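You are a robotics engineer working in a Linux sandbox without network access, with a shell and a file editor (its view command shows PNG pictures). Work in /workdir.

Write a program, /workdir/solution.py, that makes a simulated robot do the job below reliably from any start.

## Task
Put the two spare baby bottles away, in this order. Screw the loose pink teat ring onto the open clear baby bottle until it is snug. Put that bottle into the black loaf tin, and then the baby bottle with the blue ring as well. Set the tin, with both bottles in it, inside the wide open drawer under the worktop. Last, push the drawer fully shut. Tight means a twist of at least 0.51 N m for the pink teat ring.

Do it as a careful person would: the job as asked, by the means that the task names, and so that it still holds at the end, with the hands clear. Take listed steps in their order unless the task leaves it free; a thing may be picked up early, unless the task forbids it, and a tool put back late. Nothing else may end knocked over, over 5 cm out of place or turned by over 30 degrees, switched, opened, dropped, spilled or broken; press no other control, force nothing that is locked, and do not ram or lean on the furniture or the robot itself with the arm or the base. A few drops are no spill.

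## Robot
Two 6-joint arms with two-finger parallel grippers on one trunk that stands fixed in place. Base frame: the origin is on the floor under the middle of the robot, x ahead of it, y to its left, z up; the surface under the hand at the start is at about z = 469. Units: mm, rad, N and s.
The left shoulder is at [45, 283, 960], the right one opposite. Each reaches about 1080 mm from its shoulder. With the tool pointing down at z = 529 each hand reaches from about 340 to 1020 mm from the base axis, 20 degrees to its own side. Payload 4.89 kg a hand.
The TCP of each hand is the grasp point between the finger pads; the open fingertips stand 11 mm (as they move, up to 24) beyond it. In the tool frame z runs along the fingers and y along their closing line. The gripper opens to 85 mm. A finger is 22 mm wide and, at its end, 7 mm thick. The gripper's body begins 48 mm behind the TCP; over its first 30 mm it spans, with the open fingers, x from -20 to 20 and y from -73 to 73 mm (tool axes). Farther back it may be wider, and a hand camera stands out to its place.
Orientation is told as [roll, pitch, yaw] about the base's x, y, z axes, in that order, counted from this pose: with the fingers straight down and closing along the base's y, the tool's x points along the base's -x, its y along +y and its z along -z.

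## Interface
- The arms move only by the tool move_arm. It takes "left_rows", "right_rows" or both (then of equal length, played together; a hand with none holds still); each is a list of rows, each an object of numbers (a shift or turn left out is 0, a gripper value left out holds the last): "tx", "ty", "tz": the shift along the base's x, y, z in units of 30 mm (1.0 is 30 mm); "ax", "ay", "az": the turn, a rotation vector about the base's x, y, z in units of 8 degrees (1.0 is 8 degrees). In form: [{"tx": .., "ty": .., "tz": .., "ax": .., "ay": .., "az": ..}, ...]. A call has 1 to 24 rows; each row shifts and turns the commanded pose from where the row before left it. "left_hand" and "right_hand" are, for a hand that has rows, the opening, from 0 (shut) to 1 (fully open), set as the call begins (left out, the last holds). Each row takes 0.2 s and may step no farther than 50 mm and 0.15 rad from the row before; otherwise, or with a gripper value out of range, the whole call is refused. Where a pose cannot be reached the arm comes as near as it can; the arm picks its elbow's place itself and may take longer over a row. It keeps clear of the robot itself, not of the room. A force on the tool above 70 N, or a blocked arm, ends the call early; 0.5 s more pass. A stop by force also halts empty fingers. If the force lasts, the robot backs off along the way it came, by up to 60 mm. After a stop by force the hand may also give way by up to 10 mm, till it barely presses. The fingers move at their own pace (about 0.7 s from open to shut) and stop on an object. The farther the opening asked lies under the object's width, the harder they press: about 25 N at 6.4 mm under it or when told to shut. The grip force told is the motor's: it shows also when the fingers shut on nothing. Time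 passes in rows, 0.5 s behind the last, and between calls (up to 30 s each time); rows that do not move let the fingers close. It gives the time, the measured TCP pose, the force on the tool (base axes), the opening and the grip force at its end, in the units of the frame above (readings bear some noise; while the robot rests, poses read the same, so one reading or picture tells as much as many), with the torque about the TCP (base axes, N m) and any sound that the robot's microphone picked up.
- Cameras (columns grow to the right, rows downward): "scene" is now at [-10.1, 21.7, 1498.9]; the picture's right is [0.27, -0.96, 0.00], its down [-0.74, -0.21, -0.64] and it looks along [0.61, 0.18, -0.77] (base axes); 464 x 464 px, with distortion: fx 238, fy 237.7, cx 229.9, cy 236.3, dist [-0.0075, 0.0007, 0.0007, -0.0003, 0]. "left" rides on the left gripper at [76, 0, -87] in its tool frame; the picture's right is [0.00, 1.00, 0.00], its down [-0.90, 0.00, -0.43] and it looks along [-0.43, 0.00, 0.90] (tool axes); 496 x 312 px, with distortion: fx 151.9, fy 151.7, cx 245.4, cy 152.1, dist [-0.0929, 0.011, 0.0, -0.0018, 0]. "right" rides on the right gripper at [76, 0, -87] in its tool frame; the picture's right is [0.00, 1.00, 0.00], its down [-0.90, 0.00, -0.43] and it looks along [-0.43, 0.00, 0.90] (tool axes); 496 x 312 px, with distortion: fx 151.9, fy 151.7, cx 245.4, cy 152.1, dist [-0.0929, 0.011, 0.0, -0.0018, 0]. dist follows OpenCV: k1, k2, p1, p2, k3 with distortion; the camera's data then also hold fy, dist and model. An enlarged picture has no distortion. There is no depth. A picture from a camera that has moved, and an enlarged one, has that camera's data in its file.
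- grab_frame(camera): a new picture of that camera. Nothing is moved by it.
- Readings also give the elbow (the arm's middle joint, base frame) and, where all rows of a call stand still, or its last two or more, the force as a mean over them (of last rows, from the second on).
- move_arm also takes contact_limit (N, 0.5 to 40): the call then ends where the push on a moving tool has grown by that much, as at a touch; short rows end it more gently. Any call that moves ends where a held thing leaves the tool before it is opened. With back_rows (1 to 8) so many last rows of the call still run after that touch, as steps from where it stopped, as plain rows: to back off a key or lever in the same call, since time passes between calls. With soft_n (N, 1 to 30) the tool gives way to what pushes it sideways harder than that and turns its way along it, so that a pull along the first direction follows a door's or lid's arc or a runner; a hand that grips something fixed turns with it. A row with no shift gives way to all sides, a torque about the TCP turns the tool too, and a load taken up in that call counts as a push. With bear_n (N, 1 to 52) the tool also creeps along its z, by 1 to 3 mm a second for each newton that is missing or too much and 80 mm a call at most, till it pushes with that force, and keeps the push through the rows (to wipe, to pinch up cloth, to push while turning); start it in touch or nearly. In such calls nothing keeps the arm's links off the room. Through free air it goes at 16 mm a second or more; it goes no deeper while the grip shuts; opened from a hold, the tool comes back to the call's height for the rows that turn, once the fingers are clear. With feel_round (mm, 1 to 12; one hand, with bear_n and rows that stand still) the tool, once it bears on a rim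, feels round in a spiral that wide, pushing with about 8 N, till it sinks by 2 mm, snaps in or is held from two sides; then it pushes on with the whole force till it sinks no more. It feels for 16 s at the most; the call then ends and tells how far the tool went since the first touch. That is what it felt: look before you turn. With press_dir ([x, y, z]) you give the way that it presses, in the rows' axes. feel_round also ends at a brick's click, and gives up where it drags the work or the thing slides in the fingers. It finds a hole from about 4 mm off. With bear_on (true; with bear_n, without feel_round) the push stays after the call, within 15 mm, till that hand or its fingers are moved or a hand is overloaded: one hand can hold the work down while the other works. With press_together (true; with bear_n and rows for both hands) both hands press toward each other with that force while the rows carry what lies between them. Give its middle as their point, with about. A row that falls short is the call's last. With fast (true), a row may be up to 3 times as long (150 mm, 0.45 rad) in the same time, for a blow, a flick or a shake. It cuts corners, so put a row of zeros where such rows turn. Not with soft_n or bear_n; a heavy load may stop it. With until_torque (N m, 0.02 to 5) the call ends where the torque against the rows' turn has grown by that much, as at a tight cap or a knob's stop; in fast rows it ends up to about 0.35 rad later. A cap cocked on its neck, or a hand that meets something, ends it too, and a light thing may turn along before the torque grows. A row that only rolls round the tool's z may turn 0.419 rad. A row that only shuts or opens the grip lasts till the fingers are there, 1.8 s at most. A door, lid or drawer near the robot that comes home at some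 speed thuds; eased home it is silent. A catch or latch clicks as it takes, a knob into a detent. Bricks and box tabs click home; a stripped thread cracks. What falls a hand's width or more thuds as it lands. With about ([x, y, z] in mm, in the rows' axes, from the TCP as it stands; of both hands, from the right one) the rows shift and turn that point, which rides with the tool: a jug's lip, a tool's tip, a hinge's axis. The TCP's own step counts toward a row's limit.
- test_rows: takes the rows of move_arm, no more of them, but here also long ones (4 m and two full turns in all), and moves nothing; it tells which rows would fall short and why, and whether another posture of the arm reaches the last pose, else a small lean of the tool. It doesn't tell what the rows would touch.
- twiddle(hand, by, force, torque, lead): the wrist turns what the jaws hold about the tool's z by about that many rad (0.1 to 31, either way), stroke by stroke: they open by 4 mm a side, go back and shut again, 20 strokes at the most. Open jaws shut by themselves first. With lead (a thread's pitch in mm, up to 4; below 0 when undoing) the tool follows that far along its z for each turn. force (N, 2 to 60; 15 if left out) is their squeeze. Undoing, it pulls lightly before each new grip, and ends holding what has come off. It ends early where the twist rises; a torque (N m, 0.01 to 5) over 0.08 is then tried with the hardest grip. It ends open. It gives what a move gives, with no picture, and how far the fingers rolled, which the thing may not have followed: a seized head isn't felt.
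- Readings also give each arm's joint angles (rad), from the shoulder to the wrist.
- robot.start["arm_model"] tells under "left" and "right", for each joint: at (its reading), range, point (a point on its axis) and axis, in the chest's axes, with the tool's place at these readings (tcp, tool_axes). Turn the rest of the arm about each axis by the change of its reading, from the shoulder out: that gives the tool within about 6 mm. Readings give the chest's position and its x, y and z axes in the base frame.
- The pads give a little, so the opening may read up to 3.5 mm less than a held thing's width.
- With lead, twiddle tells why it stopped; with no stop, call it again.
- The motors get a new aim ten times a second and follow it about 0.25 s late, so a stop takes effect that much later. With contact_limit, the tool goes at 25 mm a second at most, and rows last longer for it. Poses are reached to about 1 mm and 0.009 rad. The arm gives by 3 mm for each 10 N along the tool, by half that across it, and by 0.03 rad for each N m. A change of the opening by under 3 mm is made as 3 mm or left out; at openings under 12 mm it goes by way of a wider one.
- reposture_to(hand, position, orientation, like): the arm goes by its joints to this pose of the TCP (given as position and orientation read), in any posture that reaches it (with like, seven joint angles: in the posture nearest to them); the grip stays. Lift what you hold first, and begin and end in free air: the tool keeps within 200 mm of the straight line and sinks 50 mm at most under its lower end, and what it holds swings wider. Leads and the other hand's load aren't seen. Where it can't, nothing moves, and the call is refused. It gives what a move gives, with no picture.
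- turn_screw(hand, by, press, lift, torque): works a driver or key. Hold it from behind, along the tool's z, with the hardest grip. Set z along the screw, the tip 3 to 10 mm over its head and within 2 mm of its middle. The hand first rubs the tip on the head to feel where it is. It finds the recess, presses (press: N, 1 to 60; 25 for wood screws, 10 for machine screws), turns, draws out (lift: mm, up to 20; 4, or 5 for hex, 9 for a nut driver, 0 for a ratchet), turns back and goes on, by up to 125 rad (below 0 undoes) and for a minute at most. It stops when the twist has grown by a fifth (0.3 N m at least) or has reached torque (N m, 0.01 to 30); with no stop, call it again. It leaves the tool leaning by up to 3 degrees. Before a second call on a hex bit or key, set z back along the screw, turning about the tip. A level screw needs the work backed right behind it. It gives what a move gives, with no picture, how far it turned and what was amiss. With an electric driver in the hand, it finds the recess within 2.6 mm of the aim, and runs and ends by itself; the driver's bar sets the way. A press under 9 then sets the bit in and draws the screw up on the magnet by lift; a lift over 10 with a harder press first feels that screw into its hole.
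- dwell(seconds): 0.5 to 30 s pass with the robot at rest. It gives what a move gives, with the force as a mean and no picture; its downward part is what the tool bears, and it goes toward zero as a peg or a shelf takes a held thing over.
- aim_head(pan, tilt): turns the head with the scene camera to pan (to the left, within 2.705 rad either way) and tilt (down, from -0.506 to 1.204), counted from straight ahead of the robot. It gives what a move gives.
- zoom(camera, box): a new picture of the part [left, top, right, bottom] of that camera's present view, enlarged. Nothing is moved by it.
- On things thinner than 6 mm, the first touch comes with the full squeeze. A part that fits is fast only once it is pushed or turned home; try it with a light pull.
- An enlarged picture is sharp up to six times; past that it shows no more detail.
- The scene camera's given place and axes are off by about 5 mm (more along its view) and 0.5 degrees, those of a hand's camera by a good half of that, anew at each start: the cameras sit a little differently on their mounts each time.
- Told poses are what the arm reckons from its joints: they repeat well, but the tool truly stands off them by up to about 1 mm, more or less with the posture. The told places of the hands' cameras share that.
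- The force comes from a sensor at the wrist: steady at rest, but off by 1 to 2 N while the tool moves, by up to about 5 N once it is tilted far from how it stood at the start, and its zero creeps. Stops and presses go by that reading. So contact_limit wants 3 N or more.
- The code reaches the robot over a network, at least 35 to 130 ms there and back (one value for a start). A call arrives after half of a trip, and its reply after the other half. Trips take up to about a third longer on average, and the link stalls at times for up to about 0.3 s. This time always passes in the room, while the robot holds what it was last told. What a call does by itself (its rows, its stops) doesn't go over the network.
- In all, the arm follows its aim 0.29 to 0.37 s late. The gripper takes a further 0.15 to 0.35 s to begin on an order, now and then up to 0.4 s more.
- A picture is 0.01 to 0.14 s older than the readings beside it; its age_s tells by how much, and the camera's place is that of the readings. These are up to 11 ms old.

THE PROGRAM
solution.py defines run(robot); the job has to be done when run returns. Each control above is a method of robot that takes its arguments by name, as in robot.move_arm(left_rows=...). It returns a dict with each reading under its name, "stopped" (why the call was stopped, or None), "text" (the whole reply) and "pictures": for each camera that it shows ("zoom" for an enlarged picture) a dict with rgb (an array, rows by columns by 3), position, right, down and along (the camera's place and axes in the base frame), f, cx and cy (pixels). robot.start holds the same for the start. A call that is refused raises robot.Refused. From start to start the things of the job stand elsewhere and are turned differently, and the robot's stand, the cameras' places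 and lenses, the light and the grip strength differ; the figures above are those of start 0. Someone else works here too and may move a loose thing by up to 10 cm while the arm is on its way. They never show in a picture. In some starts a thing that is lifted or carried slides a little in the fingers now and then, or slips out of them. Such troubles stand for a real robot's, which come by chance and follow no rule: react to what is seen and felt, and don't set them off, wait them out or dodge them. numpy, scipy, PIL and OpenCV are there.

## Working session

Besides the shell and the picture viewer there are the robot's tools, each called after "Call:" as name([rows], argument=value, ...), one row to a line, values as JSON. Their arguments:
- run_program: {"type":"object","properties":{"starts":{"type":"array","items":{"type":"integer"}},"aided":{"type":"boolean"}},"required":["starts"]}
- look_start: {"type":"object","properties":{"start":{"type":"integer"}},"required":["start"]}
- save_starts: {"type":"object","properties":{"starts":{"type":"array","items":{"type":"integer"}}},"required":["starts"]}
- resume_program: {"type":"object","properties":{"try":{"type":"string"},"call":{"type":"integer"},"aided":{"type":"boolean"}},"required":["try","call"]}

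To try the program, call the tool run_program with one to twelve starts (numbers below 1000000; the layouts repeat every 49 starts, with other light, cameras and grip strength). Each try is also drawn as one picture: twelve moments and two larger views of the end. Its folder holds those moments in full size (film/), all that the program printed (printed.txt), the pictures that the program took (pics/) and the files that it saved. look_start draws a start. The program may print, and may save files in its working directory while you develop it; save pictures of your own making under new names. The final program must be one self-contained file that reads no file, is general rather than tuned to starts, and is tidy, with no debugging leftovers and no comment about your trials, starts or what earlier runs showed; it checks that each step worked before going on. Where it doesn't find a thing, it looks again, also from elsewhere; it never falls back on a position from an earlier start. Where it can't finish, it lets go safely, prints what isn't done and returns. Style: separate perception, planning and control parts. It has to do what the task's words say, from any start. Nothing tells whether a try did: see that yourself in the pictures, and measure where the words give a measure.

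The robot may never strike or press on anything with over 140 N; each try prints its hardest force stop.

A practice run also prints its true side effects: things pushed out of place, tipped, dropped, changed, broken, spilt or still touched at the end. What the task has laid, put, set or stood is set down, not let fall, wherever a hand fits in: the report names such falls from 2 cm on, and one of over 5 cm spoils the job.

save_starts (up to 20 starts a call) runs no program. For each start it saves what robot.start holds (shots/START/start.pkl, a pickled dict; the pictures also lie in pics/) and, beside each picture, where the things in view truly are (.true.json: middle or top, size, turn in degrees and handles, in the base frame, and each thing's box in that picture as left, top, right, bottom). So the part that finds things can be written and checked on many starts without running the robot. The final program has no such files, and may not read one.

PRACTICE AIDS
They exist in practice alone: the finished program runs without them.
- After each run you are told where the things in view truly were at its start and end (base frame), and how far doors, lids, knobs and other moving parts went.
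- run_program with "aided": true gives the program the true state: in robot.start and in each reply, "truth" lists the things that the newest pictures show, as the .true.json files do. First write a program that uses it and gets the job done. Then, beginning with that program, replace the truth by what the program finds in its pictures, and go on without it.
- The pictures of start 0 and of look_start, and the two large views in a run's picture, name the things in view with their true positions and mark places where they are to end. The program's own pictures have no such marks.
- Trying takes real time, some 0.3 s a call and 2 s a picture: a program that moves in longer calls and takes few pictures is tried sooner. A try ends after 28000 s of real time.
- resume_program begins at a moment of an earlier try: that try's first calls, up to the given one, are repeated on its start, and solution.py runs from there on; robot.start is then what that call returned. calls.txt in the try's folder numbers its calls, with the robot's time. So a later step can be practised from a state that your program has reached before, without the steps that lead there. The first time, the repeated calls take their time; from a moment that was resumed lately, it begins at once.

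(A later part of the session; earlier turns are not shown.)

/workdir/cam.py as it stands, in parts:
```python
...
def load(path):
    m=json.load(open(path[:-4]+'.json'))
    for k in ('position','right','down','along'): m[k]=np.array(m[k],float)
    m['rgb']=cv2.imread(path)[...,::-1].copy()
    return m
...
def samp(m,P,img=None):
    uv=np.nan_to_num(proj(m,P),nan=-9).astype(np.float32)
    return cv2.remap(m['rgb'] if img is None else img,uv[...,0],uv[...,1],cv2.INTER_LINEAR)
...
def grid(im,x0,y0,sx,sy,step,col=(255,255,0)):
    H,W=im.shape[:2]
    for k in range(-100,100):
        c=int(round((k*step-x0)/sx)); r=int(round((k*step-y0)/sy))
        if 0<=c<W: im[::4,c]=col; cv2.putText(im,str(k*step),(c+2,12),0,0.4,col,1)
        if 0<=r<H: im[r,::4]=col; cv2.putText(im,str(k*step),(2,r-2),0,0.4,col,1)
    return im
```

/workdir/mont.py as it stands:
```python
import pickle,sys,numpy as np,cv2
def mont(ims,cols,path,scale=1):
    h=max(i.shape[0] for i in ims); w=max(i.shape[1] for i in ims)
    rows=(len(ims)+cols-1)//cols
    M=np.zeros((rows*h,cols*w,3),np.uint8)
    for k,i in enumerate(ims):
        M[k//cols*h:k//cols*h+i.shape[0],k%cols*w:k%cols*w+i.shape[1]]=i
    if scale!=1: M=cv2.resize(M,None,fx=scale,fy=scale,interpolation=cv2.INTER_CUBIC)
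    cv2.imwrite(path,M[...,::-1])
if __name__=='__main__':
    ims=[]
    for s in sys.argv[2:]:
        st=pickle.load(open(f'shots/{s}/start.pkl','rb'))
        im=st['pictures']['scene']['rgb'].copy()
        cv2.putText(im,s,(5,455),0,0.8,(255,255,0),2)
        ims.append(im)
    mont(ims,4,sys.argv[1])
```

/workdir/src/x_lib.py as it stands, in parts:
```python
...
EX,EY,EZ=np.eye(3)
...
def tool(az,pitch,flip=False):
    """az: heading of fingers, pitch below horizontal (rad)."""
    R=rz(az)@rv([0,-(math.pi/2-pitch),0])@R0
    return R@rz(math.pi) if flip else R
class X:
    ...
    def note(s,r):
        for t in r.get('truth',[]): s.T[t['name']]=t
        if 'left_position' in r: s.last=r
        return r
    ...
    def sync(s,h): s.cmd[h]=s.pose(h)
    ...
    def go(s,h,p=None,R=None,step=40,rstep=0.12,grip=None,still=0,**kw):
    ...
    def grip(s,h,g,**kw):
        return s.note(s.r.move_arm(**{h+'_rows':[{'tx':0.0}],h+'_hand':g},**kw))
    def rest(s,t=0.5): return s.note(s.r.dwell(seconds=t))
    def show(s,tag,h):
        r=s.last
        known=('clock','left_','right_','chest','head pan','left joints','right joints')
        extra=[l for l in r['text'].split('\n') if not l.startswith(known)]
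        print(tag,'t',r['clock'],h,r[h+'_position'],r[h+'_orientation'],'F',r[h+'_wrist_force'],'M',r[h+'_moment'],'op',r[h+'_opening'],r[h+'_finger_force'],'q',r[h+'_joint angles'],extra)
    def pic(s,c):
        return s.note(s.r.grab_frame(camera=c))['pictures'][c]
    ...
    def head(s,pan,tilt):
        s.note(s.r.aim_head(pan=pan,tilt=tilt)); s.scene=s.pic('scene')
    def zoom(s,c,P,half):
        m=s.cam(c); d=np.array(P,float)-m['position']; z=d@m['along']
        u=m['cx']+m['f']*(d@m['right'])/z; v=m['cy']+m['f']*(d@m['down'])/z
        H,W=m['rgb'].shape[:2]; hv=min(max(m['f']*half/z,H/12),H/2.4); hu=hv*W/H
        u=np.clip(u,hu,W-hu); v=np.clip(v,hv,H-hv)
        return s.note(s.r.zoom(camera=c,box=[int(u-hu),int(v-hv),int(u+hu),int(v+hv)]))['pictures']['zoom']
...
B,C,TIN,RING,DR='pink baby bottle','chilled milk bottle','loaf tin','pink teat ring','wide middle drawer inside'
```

```bash
cd /workdir
cat > src/e5.py <<'E'
def run(robot):
    x=X(robot); D=math.radians
    x.rest(); x.sync('left'); x.sync('right')
    p,R=x.cmd['left']; R=tool(0,D(90)); p=np.array([809.8,196.2,1052])
    for o,fr in ((3,6),(4.5,6),(6,8)):
        for a in (D(35),D(125),D(260)):
            q=p+o*np.array([math.cos(a),math.sin(a),0])
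            x.go('left',q,R); r=x.go('left',q-[0,0,22],step=1.5,contact_limit=4); t=r['clock']
            r=x.note(robot.move_arm(left_rows=[{'tx':0.0}]*2,bear_n=8,feel_round=fr)); x.show('feel','left')
            r=x.rest(); x.sync('left'); x.pic('left')
            print('off',o,round(math.degrees(a)),round(r['clock']-t),r['left_position'],r['left_wrist_force'],r['left_moment'],r['left_opening'],x.T[RING]['centre'],x.T[RING]['tilt'],x.T[B]['centre'],x.T[B]['tilt'])
            if r['left_position'][2]<1039:
                x.go('left',x.cmd['left'][0]+[0,0,15],step=1.5,contact_limit=8); x.rest(); x.sync('left')
                if x.last['left_position'][2]<1045: print('stuck'); return
            else: x.go('left',x.cmd['left'][0]*[1,1,0]+[0,0,1052])
E
cat src/x_lib.py src/e5.py > solution.py
```

```text
(no output)
```

Call:
resume_program(try="runs/008_start7", call=40, aided=true)

```text
start 7: the program ran to its end; ended at 158 s after 36 calls; force stops 0; side effects: baby bottle is still touched; baby bottle/cap is still touched; picture: runs/011_start7/film.png
truly, at the start (base frame, mm): pink baby bottle middle [812.0, 196.0, 966.0], turned 172.0 degrees; chilled milk bottle middle [812.0, -38.0, 966.0], turned 55.0 degrees; loaf tin middle [1033.0, -33.0, 945.0], turned 107.0 degrees; wide middle drawer inside top [590.0, 230.0, 469.0], turned -90.0 degrees; wide middle drawer middle [523.0, 230.0, 519.0], slid to 420.0 (shut 0.0, open 420.0); blue teat ring middle [812.0, -38.0, 1037.0], turned 55.0 degrees; pink teat ring middle [820.0, 290.0, 935.0], turned -90.0 degrees
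truly, at the end (base frame, mm): pink baby bottle middle [809.0, 195.0, 970.0], turned 179.0 degrees; loaf tin top [1033.0, -33.0, 914.0], turned 107.0 degrees; chilled milk bottle middle [812.0, -38.0, 966.0], turned 55.0 degrees; loaf tin middle [1033.0, -33.0, 945.0], turned 107.0 degrees; wide middle drawer inside top [590.0, 230.0, 469.0], turned -90.0 degrees; wide middle drawer middle [523.0, 230.0, 519.0], slid to 420.0 (shut 0.0, open 420.0); pink teat ring middle [808.0, 195.0, 1043.0], turned -93.0 degrees; blue teat ring middle [812.0, -38.0, 1037.0], turned 55.0 degrees; banana middle [1050.0, 288.0, 956.0]; wide top drawer middle [960.0, 230.0, 764.0], slid to 0.0 (shut 0.0, open 420.0); banana middle [1055.0, 333.0, 1087.0]; wire fruit stand middle [1060.0, 365.0, 1106.0], turned -90.0 degrees
truly, parts that move: wide middle drawer slides from 0 (shut) to 420 (open) mm: 420 at the start, 420 to 420 on the way, 420 at the end; wide top drawer slides from 0 (shut) to 420 (open) mm: 0 at the start, 0 to 0 on the way, 0 at the end
feel t 75.6 left [811.2, 196.2, 1037.2] [0.0, -0.004, 0.0] F [-0.2, 0.0, 1.2] M [0.05, 0.01, 0.01] op 52.1 42.5 q [0.117, 0.717, 0.0, 0.855, 1.576, 1.571, 0.117] ['the left tool went since the first touch: [-1.3, -1.6, -7.5]', 'stopped in row 2 (left hand): it sank and bears again, or is held from two sides; the commanded pose is now the measured one']
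off 3 35 7 [811.3, 196.2, 1037.2] [0.1, -0.5, 0.8] [0.08, 0.03, 0.01] 52.1 [811.0, 197.0, 1040.0] 1 [810.0, 196.0, 966.0] 1
feel t 91.5 left [811.9, 197.3, 1037.2] [-0.007, 0.006, 0.0] F [0.3, -0.9, 1.3] M [0.06, -0.03, -0.02] op 52.1 43.3 q [0.113, 0.723, 0.0, 0.845, 1.564, 1.564, 0.113] ['the left tool went since the first touch: [3.4, -1.2, -7.6]', 'stopped in row 2 (left hand): it sank and bears again, or is held from two sides; the commanded pose is now the measured one']
off 3 125 9 [811.8, 197.4, 1037.2] [0.2, -0.2, 0.7] [0.05, 0.0, -0.01] 52.1 [811.0, 198.0, 1040.0] 1 [810.0, 197.0, 966.0] 1
feel t 107.1 left [810.5, 197.0, 1037.1] [-0.002, -0.002, 0.0] F [0.1, 0.5, 1.6] M [-0.02, -0.03, 0.0] op 52.1 42.7 q [0.117, 0.716, 0.0, 0.859, 1.576, 1.569, 0.117] ['the left tool went since the first touch: [1.0, 3.7, -7.8]', 'stopped in row 2 (left hand): it sank and bears again, or is held from two sides; the commanded pose is now the measured one']
off 3 260 9 [810.5, 196.9, 1036.9] [-0.1, 0.3, 1.0] [-0.03, -0.03, 0.0] 52.1 [810.0, 197.0, 1040.0] 0 [810.0, 197.0, 966.0] 0
feel t 127.8 left [812.9, 197.7, 1037.0] [-0.002, 0.012, -0.019] F [0.0, 0.7, 0.5] M [-0.09, 0.01, -0.01] op 52.1 42.5 q [0.115, 0.733, 0.0, 0.827, 1.548, 1.567, 0.096] ['the left tool went since the first touch: [-0.7, -0.7, -7.4]', 'stopped in row 2 (left hand): it sank and bears again, or is held from two sides; the commanded pose is now the measured one']
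off 4.5 35 14 [812.9, 197.7, 1037.0] [0.0, 0.7, 0.1] [-0.07, 0.02, 0.0] 52.1 [812.0, 198.0, 1040.0] 1 [811.0, 198.0, 967.0] 1
feel t 153.4 left [809.9, 195.9, 1036.5] [-0.006, -0.019, -0.019] F [6.1, 5.3, 6.7] M [0.14, -0.07, -0.04] op 52.1 42.2 q [0.117, 0.702, 0.0, 0.888, 1.611, 1.567, 0.098] ['the left tool went since the first touch: [2.9, -3.7, -8.5]']
off 4.5 125 18 [809.8, 195.9, 1036.5] [6.1, 5.1, 6.7] [0.14, -0.05, -0.03] 52.1 [809.0, 196.0, 1040.0] 0 [810.0, 196.0, 966.0] 0
stuck
```

```bash
cd /workdir
cat > src/e6.py <<'E'
def wall_pose(c,yaw,side,tau,depth=8,flip=False,beta=0,along=0):
    e=np.array([math.cos(yaw),math.sin(yaw),0]); n=side*np.array([-e[1],e[0],0])
    z=-n*math.sin(tau)-EZ*math.cos(tau); y=n*math.cos(tau)-EZ*math.sin(tau)
    if flip: y=-y
    R=np.stack([np.cross(y,z),y,z],1)
    return np.array([c[0],c[1],979])+along*e+61.7*n+depth*z,R
def run(robot):
    x=X(robot); D=math.radians
    x.go('left',[450,500,1200]); x.head(-0.1,0.6)
    for tau in (0,10,16,21,27):
        x.pic('scene'); t=x.T[TIN]; c=t['centre']; print('tau',tau,c,t['yaw'],t['tilt'])
        p,R=wall_pose(c,D(t['yaw']),1,D(tau),flip=True)
        x.go('right',p-70*R[:,2],R,grip=0.4); x.go('right',p,step=15); x.rest(); x.show('at','right')
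        x.grip('right',0.0); x.rest(); x.show('grip','right'); x.pic('scene'); print('   ',x.T[TIN])
        x.go('right',p+[0,0,40],step=8); x.rest(2); x.show('up','right'); x.zoom('scene',c,170); x.pic('right'); print('   ',x.T[TIN])
        x.go('right',p,step=5); x.grip('right',0.4); x.go('right',p-70*R[:,2])
E
cat src/x_lib.py src/e6.py > solution.py
```

```text
(no output)
```

Call:
run_program(starts=[0], aided=true)

```text
start 0: the program ran to its end; ended at 90 s after 73 calls; force stops 0; side effects: none; picture: runs/012_start0/film.png
truly, at the start (base frame, mm): pink baby bottle middle [1039.0, 49.0, 966.0], turned -137.0 degrees; chilled milk bottle middle [969.0, -267.0, 966.0], turned -155.0 degrees; loaf tin middle [797.0, -118.0, 945.0], turned 87.0 degrees; wide middle drawer inside top [590.0, 180.0, 469.0], turned -90.0 degrees; wide middle drawer middle [523.0, 180.0, 519.0], slid to 420.0 (shut 0.0, open 420.0); pink teat ring middle [820.0, 240.0, 935.0], turned -90.0 degrees
truly, at the end (base frame, mm): pink baby bottle middle [1039.0, 49.0, 966.0], turned -137.0 degrees; loaf tin top [826.0, -33.0, 914.0], turned 89.0 degrees; chilled milk bottle middle [969.0, -267.0, 966.0], turned -155.0 degrees; loaf tin middle [826.0, -33.0, 945.0], turned 89.0 degrees; wide middle drawer inside top [590.0, 180.0, 469.0], turned -90.0 degrees; wide middle drawer middle [523.0, 180.0, 519.0], slid to 420.0 (shut 0.0, open 420.0); pink teat ring middle [820.0, 240.0, 935.0], turned -90.0 degrees; wide top drawer middle [960.0, 180.0, 764.0], slid to 0.0 (shut 0.0, open 420.0); banana middle [1050.0, 238.0, 956.0]; banana middle [1055.0, 283.0, 1087.0]
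truly, parts that move: wide middle drawer slides from 0 (shut) to 420 (open) mm: 420 at the start, 420 to 420 on the way, 420 at the end; wide top drawer slides from 0 (shut) to 420 (open) mm: 0 at the start, 0 to 0 on the way, 0 at the end
op_z': [926.0, 1021.0]}
tau 16 [830.0, -33.0, 945.0] 88.0 0
at t 46.2 right [771.3, -30.6, 970.8] [0.276, 0.0, -1.602] F [-1.4, -0.9, -0.3] M [0.13, -0.17, 0.09] op 34.3 0.1 q [0.367, 0.688, 0.0, 1.168, 2.11, 1.676, 1.955] []
grip t 48.7 right [771.5, -30.7, 971.2] [0.276, 0.0, -1.602] F [0.5, -1.1, 1.0] M [0.15, -0.11, 0.1] op 10.0 25.2 q [0.367, 0.688, 0.0, 1.166, 2.108, 1.676, 1.955] []
    {'name': 'loaf tin', 'centre': [829.0, -33.0, 945.0], 'size': [250.0, 130.0, 70.0], 'yaw': 88.0, 'tilt': 0, 'foot_top_z': [910.0, 980.0]}
up t 53.0 right [771.1, -30.8, 1011.0] [0.274, -0.002, -1.602] F [-1.2, -1.1, -4.1] M [0.16, 0.05, 0.09] op 10.0 24.9 q [0.367, 0.663, 0.0, 1.103, 2.018, 1.677, 1.955] []
    {'name': 'loaf tin', 'centre': [824.0, -33.0, 979.0], 'size': [250.0, 130.0, 70.0], 'yaw': 88.0, 'tilt': 6, 'foot_top_z': [937.0, 1021.0]}
tau 21 [828.0, -32.0, 945.0] 88.0 0
at t 61.8 right [769.6, -29.7, 971.4] [0.366, 0.002, -1.602] F [-1.4, -1.2, 0.4] M [0.16, -0.12, 0.13] op 34.3 0.2 q [0.379, 0.66, 0.0, 1.253, 2.251, 1.712, 1.957] []
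grip t 64.8 right [769.6, -29.7, 971.8] [0.366, 0.002, -1.602] F [-0.4, -1.3, 2.0] M [0.25, 0.02, 0.14] op 10.0 25.2 q [0.379, 0.66, 0.0, 1.253, 2.251, 1.712, 1.957] []
    {'name': 'loaf tin', 'centre': [826.0, -32.0, 945.0], 'size': [250.0, 130.0, 70.0], 'yaw': 88.0, 'tilt': 0, 'foot_top_z': [910.0, 980.0]}
up t 69.1 right [769.9, -30.1, 1011.1] [0.37, 0.0, -1.602] F [-1.3, -0.9, -4.6] M [0.14, 0.05, 0.11] op 10.0 25.1 q [0.379, 0.63, 0.0, 1.199, 2.171, 1.716, 1.957] []
    {'name': 'loaf tin', 'centre': [826.0, -33.0, 983.0], 'size': [250.0, 130.0, 70.0], 'yaw': 88.0, 'tilt': 1, 'foot_top_z': [947.0, 1019.0]}
tau 27 [826.0, -33.0, 945.0] 88.0 0
at t 77.9 right [769.2, -30.8, 971.3] [0.469, 0.0, -1.604] F [-1.6, -1.9, -0.4] M [0.22, -0.18, 0.2] op 34.3 0.0 q [0.393, 0.641, 0.0, 1.339, 2.412, 1.759, 1.955] []
grip t 80.4 right [769.0, -30.6, 971.0] [0.463, -0.002, -1.604] F [-2.2, -0.9, -0.5] M [0.2, 0.04, 0.22] op 10.0 25.0 q [0.391, 0.641, 0.0, 1.335, 2.403, 1.758, 1.955] []
    {'name': 'loaf tin', 'centre': [827.0, -33.0, 949.0], 'size': [250.0, 130.0, 70.0], 'yaw': 88.0, 'tilt': 4, 'foot_top_z': [909.0, 989.0]}
up t 84.7 right [768.4, -31.1, 1011.3] [0.473, -0.002, -1.604] F [-1.6, -1.5, -4.6] M [0.21, 0.03, 0.17] op 10.0 24.7 q [0.393, 0.604, 0.0, 1.293, 2.33, 1.763, 1.955] []
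    {'name': 'loaf tin', 'centre': [827.0, -33.0, 989.0], 'size': [250.0, 130.0, 70.0], 'yaw': 88.0, 'tilt': 5, 'foot_top_z': [949.0, 1030.0]}
```

```bash
cd /workdir; R=$(ls -d runs/* | tail -1); sed "s/ q \[[^]]*\]//; s/'name': 'loaf tin', //; s/'size': [^]]*\],//" $R/printed.txt | cut -c1-150
```

```text
tau 0 [797.0, -118.0, 945.0] 87.0 0
at t 9.8 right [735.6, -114.4, 972.7] [0.0, -0.004, -1.621] F [-0.6, 0.1, 4.6] M [-0.05, -0.07, 0.01] op 40.8 1.0 []
grip t 16.6 right [736.0, -114.3, 972.2] [0.0, -0.004, -1.621] F [0.4, 0.6, 2.5] M [-0.09, 0.0, -0.01] op 30.5 10.1 []
    {'centre': [808.0, -32.0, 963.0],  'yaw': 87.0, 'tilt': 27, 'foot_top_z': [902.0, 1023.0]}
up t 20.9 right [735.7, -114.5, 1011.0] [0.0, -0.004, -1.621] F [0.2, 0.6, 0.2] M [-0.05, 0.03, 0.0] op 30.5 9.9 []
    {'centre': [829.0, -33.0, 945.0],  'yaw': 87.0, 'tilt': 0, 'foot_top_z': [910.0, 980.0]}
tau 10 [833.0, -33.0, 945.0] 88.0 0
at t 30.3 right [772.9, -30.9, 971.5] [0.173, -0.002, -1.602] F [-1.0, -1.2, 0.1] M [0.18, -0.11, 0.08] op 33.5 0.1 []
grip t 32.7 right [773.4, -30.8, 971.8] [0.171, -0.002, -1.602] F [-0.1, -1.2, 2.7] M [0.14, -0.04, 0.05] op 9.7 24.9 []
    {'centre': [831.0, -33.0, 945.0],  'yaw': 88.0, 'tilt': 0, 'foot_top_z': [910.0, 980.0]}
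up t 37.0 right [772.8, -31.0, 1011.4] [0.171, -0.002, -1.602] F [-0.7, -1.1, -4.0] M [0.18, 0.12, 0.03] op 10.0 25.1 []
    {'centre': [823.0, -33.0, 974.0],  'yaw': 88.0, 'tilt': 12, 'foot_top_z': [926.0, 1021.0]}
tau 16 [830.0, -33.0, 945.0] 88.0 0
at t 46.2 right [771.3, -30.6, 970.8] [0.276, 0.0, -1.602] F [-1.4, -0.9, -0.3] M [0.13, -0.17, 0.09] op 34.3 0.1 []
grip t 48.7 right [771.5, -30.7, 971.2] [0.276, 0.0, -1.602] F [0.5, -1.1, 1.0] M [0.15, -0.11, 0.1] op 10.0 25.2 []
    {'centre': [829.0, -33.0, 945.0],  'yaw': 88.0, 'tilt': 0, 'foot_top_z': [910.0, 980.0]}
up t 53.0 right [771.1, -30.8, 1011.0] [0.274, -0.002, -1.602] F [-1.2, -1.1, -4.1] M [0.16, 0.05, 0.09] op 10.0 24.9 []
    {'centre': [824.0, -33.0, 979.0],  'yaw': 88.0, 'tilt': 6, 'foot_top_z': [937.0, 1021.0]}
tau 21 [828.0, -32.0, 945.0] 88.0 0
at t 61.8 right [769.6, -29.7, 971.4] [0.366, 0.002, -1.602] F [-1.4, -1.2, 0.4] M [0.16, -0.12, 0.13] op 34.3 0.2 []
grip t 64.8 right [769.6, -29.7, 971.8] [0.366, 0.002, -1.602] F [-0.4, -1.3, 2.0] M [0.25, 0.02, 0.14] op 10.0 25.2 []
    {'centre': [826.0, -32.0, 945.0],  'yaw': 88.0, 'tilt': 0, 'foot_top_z': [910.0, 980.0]}
up t 69.1 right [769.9, -30.1, 1011.1] [0.37, 0.0, -1.602] F [-1.3, -0.9, -4.6] M [0.14, 0.05, 0.11] op 10.0 25.1 []
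    {'centre': [826.0, -33.0, 983.0],  'yaw': 88.0, 'tilt': 1, 'foot_top_z': [947.0, 1019.0]}
tau 27 [826.0, -33.0, 945.0] 88.0 0
at t 77.9 right [769.2, -30.8, 971.3] [0.469, 0.0, -1.604] F [-1.6, -1.9, -0.4] M [0.22, -0.18, 0.2] op 34.3 0.0 []
grip t 80.4 right [769.0, -30.6, 971.0] [0.463, -0.002, -1.604] F [-2.2, -0.9, -0.5] M [0.2, 0.04, 0.22] op 10.0 25.0 []
    {'centre': [827.0, -33.0, 949.0],  'yaw': 88.0, 'tilt': 4, 'foot_top_z': [909.0, 989.0]}
up t 84.7 right [768.4, -31.1, 1011.3] [0.473, -0.002, -1.604] F [-1.6, -1.5, -4.6] M [0.21, 0.03, 0.17] op 10.0 24.7 []
    {'centre': [827.0, -33.0, 989.0],  'yaw': 88.0, 'tilt': 5, 'foot_top_z': [949.0, 1030.0]}
```

```bash
cd /workdir
cat > src/a_model.py <<'E'
"""Put two baby bottles away: screw the pink ring on, stand both bottles in the loaf tin,
set the tin in the open drawer and push the drawer shut.

Parts: known sizes, geometry, kinematics, perception, planning, control, the job.
Units are mm, rad, N and s; poses are 4 x 4 matrices in the base frame, often in batches.
"""
import math
from dataclasses import dataclass, field, replace

import cv2
import numpy as np
from scipy.spatial.transform import Rotation

# ======================================================================================
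# Known sizes
# ======================================================================================

# The fitted kitchen, in the room frame: the origin lies under the middle of the open
# drawer, u points into the cupboards and v to the left. Where it stands is found by sight.
WORKTOP_Z = 910.0
WORKTOP_EDGE_U = 146.0
WALL_U = 740.0
FRONTS_U = 161.0
WALL_CUPBOARD_U, WALL_CUPBOARD_Z = 390.0, 1350.0
UPPER_HANDLE_U, UPPER_HANDLE_Z, UPPER_HANDLE_HALF = 124.0, 791.0, 262.0
DRAWER_FLOOR_Z = 469.0
DRAWER_TOP_Z = 710.0
DRAWER_HALF = 400.0
DRAWER_BACK_U = 210.0
PANEL_OUT_U, PANEL_IN_U, PANEL_HALF = -259.0, -241.0, 505.0
HANDLE_U, HANDLE_Z, HANDLE_HALF = -296.0, 568.0, 250.0
DRAWER_TRAVEL = FRONTS_U - PANEL_OUT_U

# The things. Heights count from a thing's foot.
BOTTLE_RADIUS, BOTTLE_HEIGHT, NECK_RADIUS = 29.5, 112.0, 21.5
BAND_RADIUS, BAND_HEIGHT, RING_HEIGHT = 26.0, 15.0, 51.0
RING_TIGHT_Z = 101.5           # foot of a ring that is screwed home
RING_SEATED_Z = 104.0          # foot of a ring that has dropped over the neck
TIN_HALF, TIN_FOOT_HALF, TIN_HEIGHT = (125.0, 65.0), (108.0, 48.0), 70.0
TIN_FLOOR_Z = 4.0
TIN_FLANGE = 6.5
TIN_SLOT = 62.0                # the bottles stand this far from the tin's middle

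SNUG_TORQUE = 0.51

OPEN, RING, PINK, BLUE, TIN = "open bottle", "pink ring", "pink bottle", "blue bottle", "loaf tin"
HANDS = ("left", "right")


class Setback(Exception):
    """A step did not go as planned; it may be tried again after a new look."""


# ======================================================================================
# Geometry
# ======================================================================================

UP = np.array([0.0, 0.0, 1.0])


def vec(x, y, z):
    return np.stack(np.broadcast_arrays(x, y, z), -1).astype(float)


def length(v):
    return np.sqrt(dot(v, v))


def unit(v):
    return v / np.maximum(length(v), 1e-9)[..., None]


def dot(a, b):
    return np.einsum("...i,...i->...", a, b)


def wrap(angle):
    return (angle + math.pi) % (2 * math.pi) - math.pi


def combinations(*axes):
    """Every combination of the given values, as one flat array for each axis."""
    return [a.ravel() for a in np.meshgrid(*axes, indexing="ij")]


def from_axes(position, x, z):
    position, x, z = np.broadcast_arrays(position, x, z)
    pose = np.zeros(position.shape[:-1] + (4, 4))
    pose[..., :3, :] = np.stack([x, np.cross(z, x), z, position], -1)
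    pose[..., 3, 3] = 1.0
    return pose


def frame(position, yaw=0.0):
    """An upright frame."""
    return from_axes(position, vec(np.cos(yaw), np.sin(yaw), 0.0), UP)


def tool_frame(position, heading, pitch, side=1):
    """A tool pose with a level closing line; side 1 has the camera below, -1 above."""
    ahead = vec(np.cos(heading), np.sin(heading), 0.0)
    cos, sin = np.cos(pitch)[..., None], np.sin(pitch)[..., None]
    x = -(sin * ahead + cos * UP) * np.asarray(side)[..., None]
    return from_axes(position, x, cos * ahead - sin * UP)


def origin(pose):
    return pose[..., :3, 3]


def yaw_of(pose):
    return np.arctan2(pose[..., 1, 0], pose[..., 0, 0])


def shifted(pose, shift):
    return frame(shift) @ pose


def backed(pose, distance):
    """The tool drawn back along its fingers."""
    return shifted(pose, -np.asarray(distance)[..., None] * pose[..., :3, 2])


def turned(pose, point, angle):
    """The pose turned about the vertical through a point."""
    return frame(point, angle) @ frame(-np.asarray(point)) @ pose


def placed(pose, points):
    """Points (..., K, 3) given in the pose's axes, in the outer frame."""
    return points @ np.swapaxes(pose[..., :3, :3], -1, -2) + origin(pose)[..., None, :]


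def local(pose, points):
    """Points of the outer frame, in the axes of one pose."""
    return (points - origin(pose)) @ pose[:3, :3]


def turn_between(a, b):
    return Rotation.from_matrix(b[..., :3, :3] @ np.swapaxes(a[..., :3, :3], -1, -2)).as_rotvec()


def straight(a, b, count):
    """Evenly spaced poses from a to b, both included."""
    share = np.linspace(0.0, 1.0, count)[:, None]
    poses = frame(origin(a) + share * (origin(b) - origin(a)))
    poses[:, :3, :3] = Rotation.from_rotvec(share * turn_between(a, b)).as_matrix() @ a[:3, :3]
    return poses


E
cat > src/b_kin.py <<'E'
# ======================================================================================
# Kinematics
# ======================================================================================

FULL_OPENING = 85.0
CAMERA_IN_TOOL = np.array([76.0, 0.0, -87.0])
CAMERA_TILT = math.radians(25.5)
REAL_JOINTS = [0, 1, 3, 4, 5, 6]


def tip_length(opening):
    """How far the fingertips stand beyond the TCP."""
    return float(np.interp(opening, [25, 52, 68, 85], [24, 20.5, 17, 11]))


def gripper_spheres(opening):
    """Spheres [x, y, z, radius] in tool axes: the wrist end with the camera, and the hand."""
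    half, tip = opening / 2, tip_length(opening)
    wrist = [(0, 0, -135, 40), (0, 0, -108, 38), (-38, 0, -105, 20), (82, 0, -99, 19), (54, 0, -112, 12)]
    hand = [(0, side * y, z, radius) for side in (1, -1) for y, z, radius in (
        (15, -72, 24), (57, -70, 16), (half / 2 + 37, -47, 16), (half / 2 + 16, -45, 17),
        (half + 16, tip - 38, 14), (half + 4, tip - 26, 11), (half + 3, tip - 10, 10))]
    return np.array(wrist, float), np.array(hand, float)


class Arm:
    """One arm in its elbow-up posture, with link lengths read from the robot's own model."""

    def __init__(self, model, chest):
        point, axis = np.array(model["point"]), np.array(model["axis"])
        self.base = point[0] + chest
        self.sense = float(np.sign(axis[0][2]))
        across = self.sense * axis[1]
        self.upper_offset = (point[1] - point[0]) @ across
        self.fore_offset = (point[4] - point[0]) @ across
        self.wrist_offset = (point[5] - point[0]) @ across
        self.upper, self.fore = (length(np.cross(point[b] - point[a], across)) for a, b in ((1, 3), (3, 4)))
        self.wrist = abs((point[6] - point[5]) @ axis[5])
        self.tool = abs((np.array(model["tcp"]) - point[5]) @ axis[6])
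        self.low, self.high = np.array(model["range"])[REAL_JOINTS].T
        # Keep away from the stretched elbow and the straight wrist.
        self.low[2], self.low[4], self.high[4] = 0.12, 0.3, math.pi - 0.3

    def _plane(self, swing):
        return vec(np.cos(swing), np.sin(swing), 0.0), vec(-np.sin(swing), np.cos(swing), 0.0)

    def solve(self, pose):
        """Joint angles for tool poses; NaN where a pose is out of reach."""
        x, z = pose[..., :3, 0], pose[..., :3, 2]
        centre = origin(pose) - self.tool * z - self.base
        with np.errstate(invalid="ignore"):
            swing = np.arctan2(centre[..., 1], centre[..., 0]) - self.sense * np.arcsin(
                self.wrist_offset / length(centre[..., :2]))
            out, across = self._plane(swing)
            link = unit(np.cross(z, across))
            knuckle = centre - self.wrist * link
            far, high = dot(knuckle, out), knuckle[..., 2]
            elbow = np.arccos((far ** 2 + high ** 2 - self.upper ** 2 - self.fore ** 2) / (2 * self.upper * self.fore))
        shoulder = np.arctan2(far, high) - np.arctan2(self.fore * np.sin(elbow), self.upper + self.fore * np.cos(elbow))
        bend = shoulder + elbow - np.arctan2(-link[..., 2], dot(link, out))
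        middle = (self.low[3] + self.high[3]) / 2
        side = np.arccos(np.clip(self.sense * dot(z, across), -1, 1))
        roll = self.sense * np.arctan2(dot(np.cross(x, link), z), -dot(link, x))
        return np.stack([self.sense * wrap(swing), shoulder, elbow, middle + wrap(bend - middle), side, roll], -1)

    def _chain(self, joints):
        q = [joints[..., k, None] for k in range(6)]
        out, across = self._plane(self.sense * joints[..., 0])
        inward = self.sense * across
        elbow = self.base + self.upper * (np.sin(q[1]) * out + np.cos(q[1]) * UP)
        knuckle = elbow + self.fore * (np.sin(q[1] + q[2]) * out + np.cos(q[1] + q[2]) * UP)
        droop = q[1] + q[2] - q[3]
        link = np.cos(droop) * out - np.sin(droop) * UP
        z = np.cos(q[4]) * inward + np.sin(q[4]) * np.cross(across, link)
        x = -np.cos(q[5]) * link - self.sense * np.sin(q[5]) * np.cross(z, link)
        tcp = knuckle + self.wrist_offset * inward + self.wrist * link + self.tool * z
        return from_axes(tcp, x, z), inward, elbow, knuckle, link

    def pose(self, joints):
        return self._chain(joints)[0]

    def leeway(self, joints):
        """Distance to the nearest joint limit, a hundredth of a radian counting as a millimetre."""
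        room = np.minimum(joints - self.low, self.high - joints).min(-1)
        return np.nan_to_num(100.0 * room, nan=-999.0)

    def links(self, joints):
        """The tool pose, and centres and radii of spheres that cover the arm, the wrist last."""
        pose, inward, elbow, knuckle, link = self._chain(joints)
        z = pose[..., :3, 2]
        upper, fore, wrist = (offset * inward for offset in (self.upper_offset, self.fore_offset, self.wrist_offset))
        centre = knuckle + wrist + self.wrist * link
        rods = ((self.base + upper, elbow + upper, 7, 60), (elbow + upper / 2, elbow, 2, 62),
                (elbow + fore, knuckle + fore, 9, 46), (knuckle - 10 * inward, knuckle + wrist / 2, 2, 46),
                (knuckle + wrist - 15 * link, centre - 45 * link, 2, 46), (centre - 15 * z, centre + 70 * z, 3, 45))
        centres = [a + share * (b - a) for a, b, count, _ in rods for share in np.linspace(0, 1, count)]
        return pose, np.stack(centres, -2), np.repeat([rod[3] for rod in rods], [rod[2] for rod in rods])

    def spheres(self, joints, opening):
        """Centres and radii of spheres that cover the arm and its gripper."""
        pose, centres, radii = self.links(joints)
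        gripper = np.vstack(gripper_spheres(opening))
        return np.concatenate([centres, placed(pose, gripper[:, :3])], -2), np.r_[radii, gripper[:, 3]]


E
cat > t_kin.py <<'E'
exec(open('src/a_model.py').read()+open('src/b_kin.py').read())
import pickle
for s in (0,5,23):
    st=pickle.load(open(f'shots/{s}/start.pkl','rb'))
    for h in HANDS:
        a=Arm(st['arm_model'][h],np.array(st['chest position']))
        q=np.array(st[h+'_joint angles'])[REAL_JOINTS]
        T=a.pose(q); print(np.round(origin(T)-st[h+'_position'],1),np.round(a.solve(T)-q,4), np.round(T[:3,0],3), [round(float(v),1) for v in (a.upper_offset,a.fore_offset,a.wrist_offset,a.upper,a.fore,a.wrist,a.tool)])
print(np.round(a.solve(tool_frame(np.array([808.8,194.7,969.7]),0.611,math.radians(30))),3),'expect [0.532, 0.988, 1.087, 3.121, 1.508, -0.042]')
a=Arm(st['arm_model']['left'],np.array(st['chest position']))
print(np.round(a.solve(tool_frame(np.array([519.3, 180.5, 699.1]),0.0,math.radians(60))),3),'expect [0.288, 0.815, 2.339, 3.66, 1.714, 0.251]')
q=np.random.uniform(a.low,a.high,(1000,6))*[.5,.5,1,1,1,1]; print((np.abs(a.solve(a.pose(q))-q).max(1)<1e-6).mean())
E
python3 t_kin.py
```

```text
[-0.3  0.6  0.1] [-0.  0. -0.  0.  0.  0.] [-1.  0. -0.] [138.0, 7.0, 134.0, 425.0, 392.0, 100.1, 242.0]
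[-0.1  0.   0.5] [-0. -0. -0. -0.  0. -0.] [-1.     0.002 -0.002] [138.0, 7.0, 134.0, 425.0, 392.0, 100.0, 242.1]
[ 0.4  0.2 -0.6] [ 0.  0.  0. -0.  0.  0.] [-1.    -0.     0.002] [138.0, 7.0, 134.0, 425.0, 392.0, 100.0, 242.0]
[ 0.  -0.3  0.2] [ 0. -0.  0. -0.  0.  0.] [-1.    -0.    -0.001] [138.0, 7.0, 134.0, 425.0, 392.0, 100.0, 242.1]
[-0.8  0.1  0.4] [ 0. -0.  0.  0.  0.  0.] [-1.  0. -0.] [138.0, 7.0, 134.0, 425.0, 392.0, 100.0, 242.0]
[0.1 0.2 0.5] [0. 0. 0. 0. 0. 0.] [-1.    -0.002 -0.001] [138.0, 7.0, 134.0, 425.0, 392.0, 100.0, 242.0]
[ 0.531  0.988  1.088  3.122  1.502 -0.04 ] expect [0.532, 0.988, 1.087, 3.121, 1.508, -0.042]
[0.287 0.813 2.339 3.657 1.713 0.25 ] expect [0.288, 0.815, 2.339, 3.66, 1.714, 0.251]
0.873
```

```bash
cd /workdir; cat > t_plate.py <<'E'
from cam import *
from mont import mont
ims=[]
for s in (22,23):
    m=load(f'shots/{s}/pics/000_scene.png')
    A,B=np.meshgrid(np.arange(700,-700,-2.5),np.arange(350,-350,-2.5))
    ims.append(grid((255*(samp(m,np.stack([B,A,np.full(A.shape,797.)],-1))/255)**.6).astype(np.uint8),700,350,-2.5,-2.5,100))
mont(ims,2,'view/a.png')
E
python3 t_plate.py
cat > src/d_plan.py <<'E'
# ======================================================================================
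# Planning
# ======================================================================================

ENOUGH_ROOM = 35.0             # more clearance than this earns nothing
LEAST_ROOM = 4.0
TRAVEL_ROOM = 25.0
STANDOFF = 75.0                # last straight stretch to a grip
HOVER_Z = 1112.0               # from here the hand clears everything that may have been moved
LIFT = 18.0
TIN_LEAN = math.radians(22.0)  # at this lean, pads and flange hold the tin level
HOLD_PITCH, HOLD_HEIGHT = math.radians(25.0), 57.0
RING_GRIP_Z = 23.0
NECK_LOOK_Z = WORKTOP_Z + BOTTLE_HEIGHT + 62.0
HEADINGS = np.radians(np.arange(-180.0, 180.0, 10.0))

# Opening on the way in, and the opening that the thing gives when it is gripped.
JAWS = {OPEN: (85.0, 58.0), RING: (80.0, 52.0), PINK: (80.0, 52.0), BLUE: (80.0, 52.0), TIN: (40.0, 10.0)}


def thing_spheres(name):
    """Spheres [x, y, z, radius] that cover a thing, in its own frame."""
    if name == TIN:
        x, y = np.array(TIN_HALF) - 8
        rim = [(a, b, 63, 8) for a in np.linspace(-x, x, 7) for b in (-y, y)]
        rim += [(a, b, 63, 8) for a in (-x, x) for b in (-y / 3, y / 3)]
        return np.array(rim + [(a, b, 27, 30) for a in np.linspace(-85, 85, 5) for b in (-25, 25)], float)
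    body = [(25, 31), (50, 30), (75, 30), (92, 25)]
    stack = {OPEN: body, RING: [(8, 26), (40, 11)]}.get(name, body + [(108, 26), (141, 12)])
    return np.array([(0, 0, z, radius) for z, radius in stack], float)


def moved_spheres(pose, spheres):
    return np.c_[placed(pose, spheres[:, :3]), spheres[:, 3]]


def box(name, pose, u, v, z):
    """A named block, given by its spans in an upright frame."""
    spans = np.array([u, v, z], float)
    return name, pose @ frame(spans.mean(1)), (spans[:, 1] - spans[:, 0]) / 2


def box_distance(pose, half, points):
    outside = np.abs(local(pose, points)) - half
    return length(np.maximum(outside, 0)) + np.minimum(outside.max(-1), 0)


def furniture(room, pushed):
    """The kitchen and the robot's stand as blocks, with the drawer pushed in by so much."""
    wide, drawer, base = (-3000, 3000), room @ frame(vec(pushed, 0, 0)), np.eye(4)
    return [
        box("worktop", room, (WORKTOP_EDGE_U, WALL_U), wide, (870, WORKTOP_Z - 8)),
        box("cupboards", room, (FRONTS_U, WALL_U), wide, (0, 880)),
        box("wall", room, (WALL_U, 1500), wide, (0, 2500)),
        box("wall cupboards", room, (WALL_CUPBOARD_U, WALL_U), wide, (WALL_CUPBOARD_Z, 2500)),
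        box("upper handles", room, (UPPER_HANDLE_U - 7, FRONTS_U), wide, (UPPER_HANDLE_Z - 8, UPPER_HANDLE_Z + 8)),
        box("left handles", room, (UPPER_HANDLE_U - 7, FRONTS_U), (PANEL_HALF + 50, 3000), (0, 860)),
        box("right handles", room, (UPPER_HANDLE_U - 7, FRONTS_U), (-3000, -PANEL_HALF - 50), (0, 860)),
        box("panel", drawer, (PANEL_OUT_U, PANEL_IN_U), (-PANEL_HALF, PANEL_HALF), (420, DRAWER_TOP_Z)),
        box("handle", drawer, (HANDLE_U - 7, PANEL_OUT_U), (-HANDLE_HALF, HANDLE_HALF), (HANDLE_Z - 8, HANDLE_Z + 8)),
        box("drawer floor", drawer, (PANEL_IN_U, DRAWER_BACK_U), (-DRAWER_HALF, DRAWER_HALF), (420, DRAWER_FLOOR_Z - 8)),
        box("left side", drawer, (PANEL_IN_U, DRAWER_BACK_U), (DRAWER_HALF - 5, DRAWER_HALF + 20), (420, DRAWER_TOP_Z)),
        box("right side", drawer, (PANEL_IN_U, DRAWER_BACK_U), (-DRAWER_HALF - 20, 5 - DRAWER_HALF), (420, DRAWER_TOP_Z)),
        box("stand", base, (-130, 175), (-560, 560), (760, 800)),
        box("column", base, (-60, 100), (-80, 80), (0, 800)),
        box("neck", base, (-90, 10), (-45, 45), (800, 1450)),
        box("head", base, (-120, 50), (-90, 90), (1430, 1620)),
    ]


class Space:
    """Measures the room that one arm, its gripper and its load have among the obstacles."""

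    def __init__(self, arm, opening, boxes, balls, clutter, load=None, touching=()):
        self.arm, self.boxes, self.balls, self.clutter, self.touching = arm, boxes, balls, clutter, touching
        wrist, hand = gripper_spheres(opening)
        near = hand if load is None else np.vstack([hand, load])
        self.carried = np.vstack([wrist, near])
        self.may_touch = len(near)

    def at_joints(self, joints):
        room = self.arm.leeway(joints)
        reached = room > 0
        if reached.any():
            room[reached] = np.minimum(room[reached], self._gaps(joints[reached]))
        return room

    def at_poses(self, poses):
        return self.at_joints(self.arm.solve(poses))

    def along(self, ways):
        """The least room on each of a batch of ways (N, S, 4, 4), up to what is enough."""
        joints = self.arm.solve(ways)
        room = self.arm.leeway(joints).min(-1)
        room[np.nan_to_num(np.abs(np.diff(joints, axis=-2))).max((-1, -2), initial=0) > 2.0] = -999.0
        usable = room > 0
        if usable.any():
            room[usable] = self.at_joints(joints[usable]).min(-1)
        return np.minimum(room, ENOUGH_ROOM)

    def _gaps(self, joints):
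        pose, links, link_radii = self.arm.links(joints)
        carried = placed(pose, self.carried[:, :3])
        centres, radii = np.concatenate([links, carried], 1), np.r_[link_radii, self.carried[:, 3]]
        gaps = [(self.clutter.distance(centres) - radii).min(1)]
        for name, block, half in self.boxes:
            part = self._part(name)
            gaps.append((box_distance(block, half, centres[:, part]) - radii[part]).min(1))
        for name, balls in self.balls:
            part = self._part(name)
            gaps.append(ball_gaps(centres[:, part], radii[part], balls[:, :3], balls[:, 3]))
        gaps.append(ball_gaps(carried, self.carried[:, 3], links[:, :17], link_radii[:17]))
        return np.min(gaps, 0)

    def _part(self, name):
        return slice(-self.may_touch if name in self.touching else None)


def ball_gaps(centres, radii, others, other_radii):
    """The least gap between spheres (N, K) and other spheres (M) or (N, M)."""
    squares = (dot(centres, centres)[..., None] + dot(others, others)[..., None, :]
               - 2 * centres @ np.swapaxes(others, -1, -2))
    return (np.sqrt(np.maximum(squares, 0)) - radii[:, None] - other_radii).min((1, 2))


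def best_first(bounds, evaluate, wanted=6, chunk=150, budget=9000):
    """Indices of the best candidates; evaluate(indices) is dear and never exceeds the bounds."""
    order = np.argsort(-bounds, kind="stable")
    order = order[np.isfinite(bounds[order])][:budget]
    values = np.empty(0)
    for start in range(0, len(order), chunk):
        if len(values) >= wanted and np.sort(values)[-wanted] >= bounds[order[start]]:
            break
        values = np.r_[values, evaluate(order[start:start + chunk])]
    return [order[k] for k in np.argsort(-values, kind="stable")[:wanted] if np.isfinite(values[k])]


def acceptable(room, least=LEAST_ROOM):
    return np.where(room >= least, room, -np.inf)


def connect(start, end, room_at, draw_vias, scale, wanted=TRAVEL_ROOM):
    """Closely spaced states from start to end, by the shortest clear way with up to two corners.

    The clearance asked for eases off near ends that have less. Returns None if there is no way.
    """
    at_ends = room_at(np.array([start, end])) - 2.0

    def states_of(corners):
        pieces = [np.linspace(a, b, 2 + int(length((b - a) * scale) / 20))[1:] for a, b in zip(corners, corners[1:])]
        return np.vstack([start[None]] + pieces)

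    def is_clear(states):
        needed = np.minimum.reduce([np.full(len(states), wanted)] + [
            room + 0.1 * length((states - state) * scale) for room, state in zip(at_ends, (start, end))])
        return bool((room_at(states) >= needed).all())

    if is_clear(direct := states_of([start, end])):
        return direct
    vias = draw_vias(600)
    vias = vias[room_at(vias) >= wanted]
    ways = [[start, via, end] for via in vias] + [[start, a, b, end] for a, b in zip(vias, np.roll(vias, 1, 0))]
    ways.sort(key=lambda corners: length(np.diff(corners, axis=0) * scale).sum())
    for corners in ways[:500]:
        if is_clear(states := states_of(corners)):
            return states
    return None


def hover_over(grips):
    """Where the hand stops to look before it comes down to a grip."""
    near = backed(grips, STANDOFF)
    z = grips[..., :3, 2]
    ahead = unit(z * [1, 1, 0])
    steeper = np.maximum(0.0, math.radians(55.0) - np.arcsin(np.clip(-z[..., 2], -1, 1)))
    turn = Rotation.from_rotvec((np.cross(UP, ahead) * steeper[..., None]).reshape(-1, 3)).as_matrix()
    hover = shifted(near, np.maximum(HOVER_Z - near[..., 2, 3], 0)[..., None] * UP - 110 * steeper[..., None] * ahead)
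    hover[..., :3, :3] = turn.reshape(z.shape + (3,)) @ hover[..., :3, :3]
    return hover


def way_in(grips):
    """Poses from the hover down to each grip: (N, 6, 4, 4)."""
    hover, near = hover_over(grips), backed(grips, STANDOFF)
    rise = origin(hover) - origin(near)
    return np.stack([hover, shifted(hover, -rise / 3), shifted(near, rise / 3), near,
                     backed(grips, STANDOFF / 2), grips], -3)


def round_grips(foot, styles):
    """Grips from all sides on an upright round thing; a style is (pitch, height, inset, penalty)."""
    style, heading, side = combinations(np.arange(len(styles)), HEADINGS, (1, -1))
    pitch, height, inset, penalty = np.array(styles, float)[style].T
    keep = (side > 0) | (pitch < 89)
    grips = backed(tool_frame(foot + height[:, None] * UP, heading, np.radians(pitch), side), inset)
    return grips[keep], penalty[keep]


def wall_grips(loaded):
    """Grips on the tin's wall in the tin's frame; a loaded tin is taken by a long side's middle."""
    quarter, along, lean, side = combinations(
        (1, 3) if loaded else range(4), (0,) if loaded else (0, -0.55, 0.55),
        (0,) if loaded else np.radians((0, -20, 20, -40, 40)), (1, -1))
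    outward = vec(np.cos(quarter * math.pi / 2), np.sin(quarter * math.pi / 2), 0.0)
    lengthwise = np.cross(UP, outward)
    reach, half_wall = (np.where(quarter % 2, a, b) for a, b in (TIN_HALF[::-1], TIN_HALF))
    inward = -outward * math.sin(TIN_LEAN) - UP * math.cos(TIN_LEAN)
    cos, sin = np.cos(lean)[:, None], np.sin(lean)[:, None]
    z, x = cos * inward + sin * lengthwise, (cos * lengthwise - sin * inward) * side[:, None]
    flange = outward * (reach - TIN_FLANGE / 2)[:, None] + lengthwise * (along * half_wall)[:, None] + (TIN_HEIGHT - 1) * UP
    penalty = 6 * np.abs(lean) + 8 * np.abs(along) + 3 * (quarter % 2 == 0)
    return backed(from_axes(flange, x, z), -8.0), penalty


def grips_on(name, pose, loaded=False):
    """All the ways to take a thing: tool poses, and how much less each is liked."""
    if name == TIN:
        grips, penalty = wall_grips(loaded)
        return pose @ grips, penalty
    band = RING_TIGHT_Z + BAND_HEIGHT / 2
    styles = {
        OPEN: [(35, 64, 5, 0), (45, 72, 5, 1), (25, 57, 4, 2), (55, 77, 6, 3)],
        RING: [(90, RING_GRIP_Z, 0, 0), (70, 15, 11, 4), (55, 15, 12, 8)],
    }.get(name, [(90, band + 1, 9, 0), (75, band + 1, 9, 1), (60, band + 2, 8, 2), (45, band + 2, 7, 4), (30, band + 1, 6, 7)])
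    return round_grips(origin(pose), styles)


@dataclass
class Screwing:
    """Who holds the bottle where and how, and who turns the ring."""
    holder: str
    screwer: str
    spot: np.ndarray
    hold: np.ndarray
    heading: float


@dataclass
class Push:
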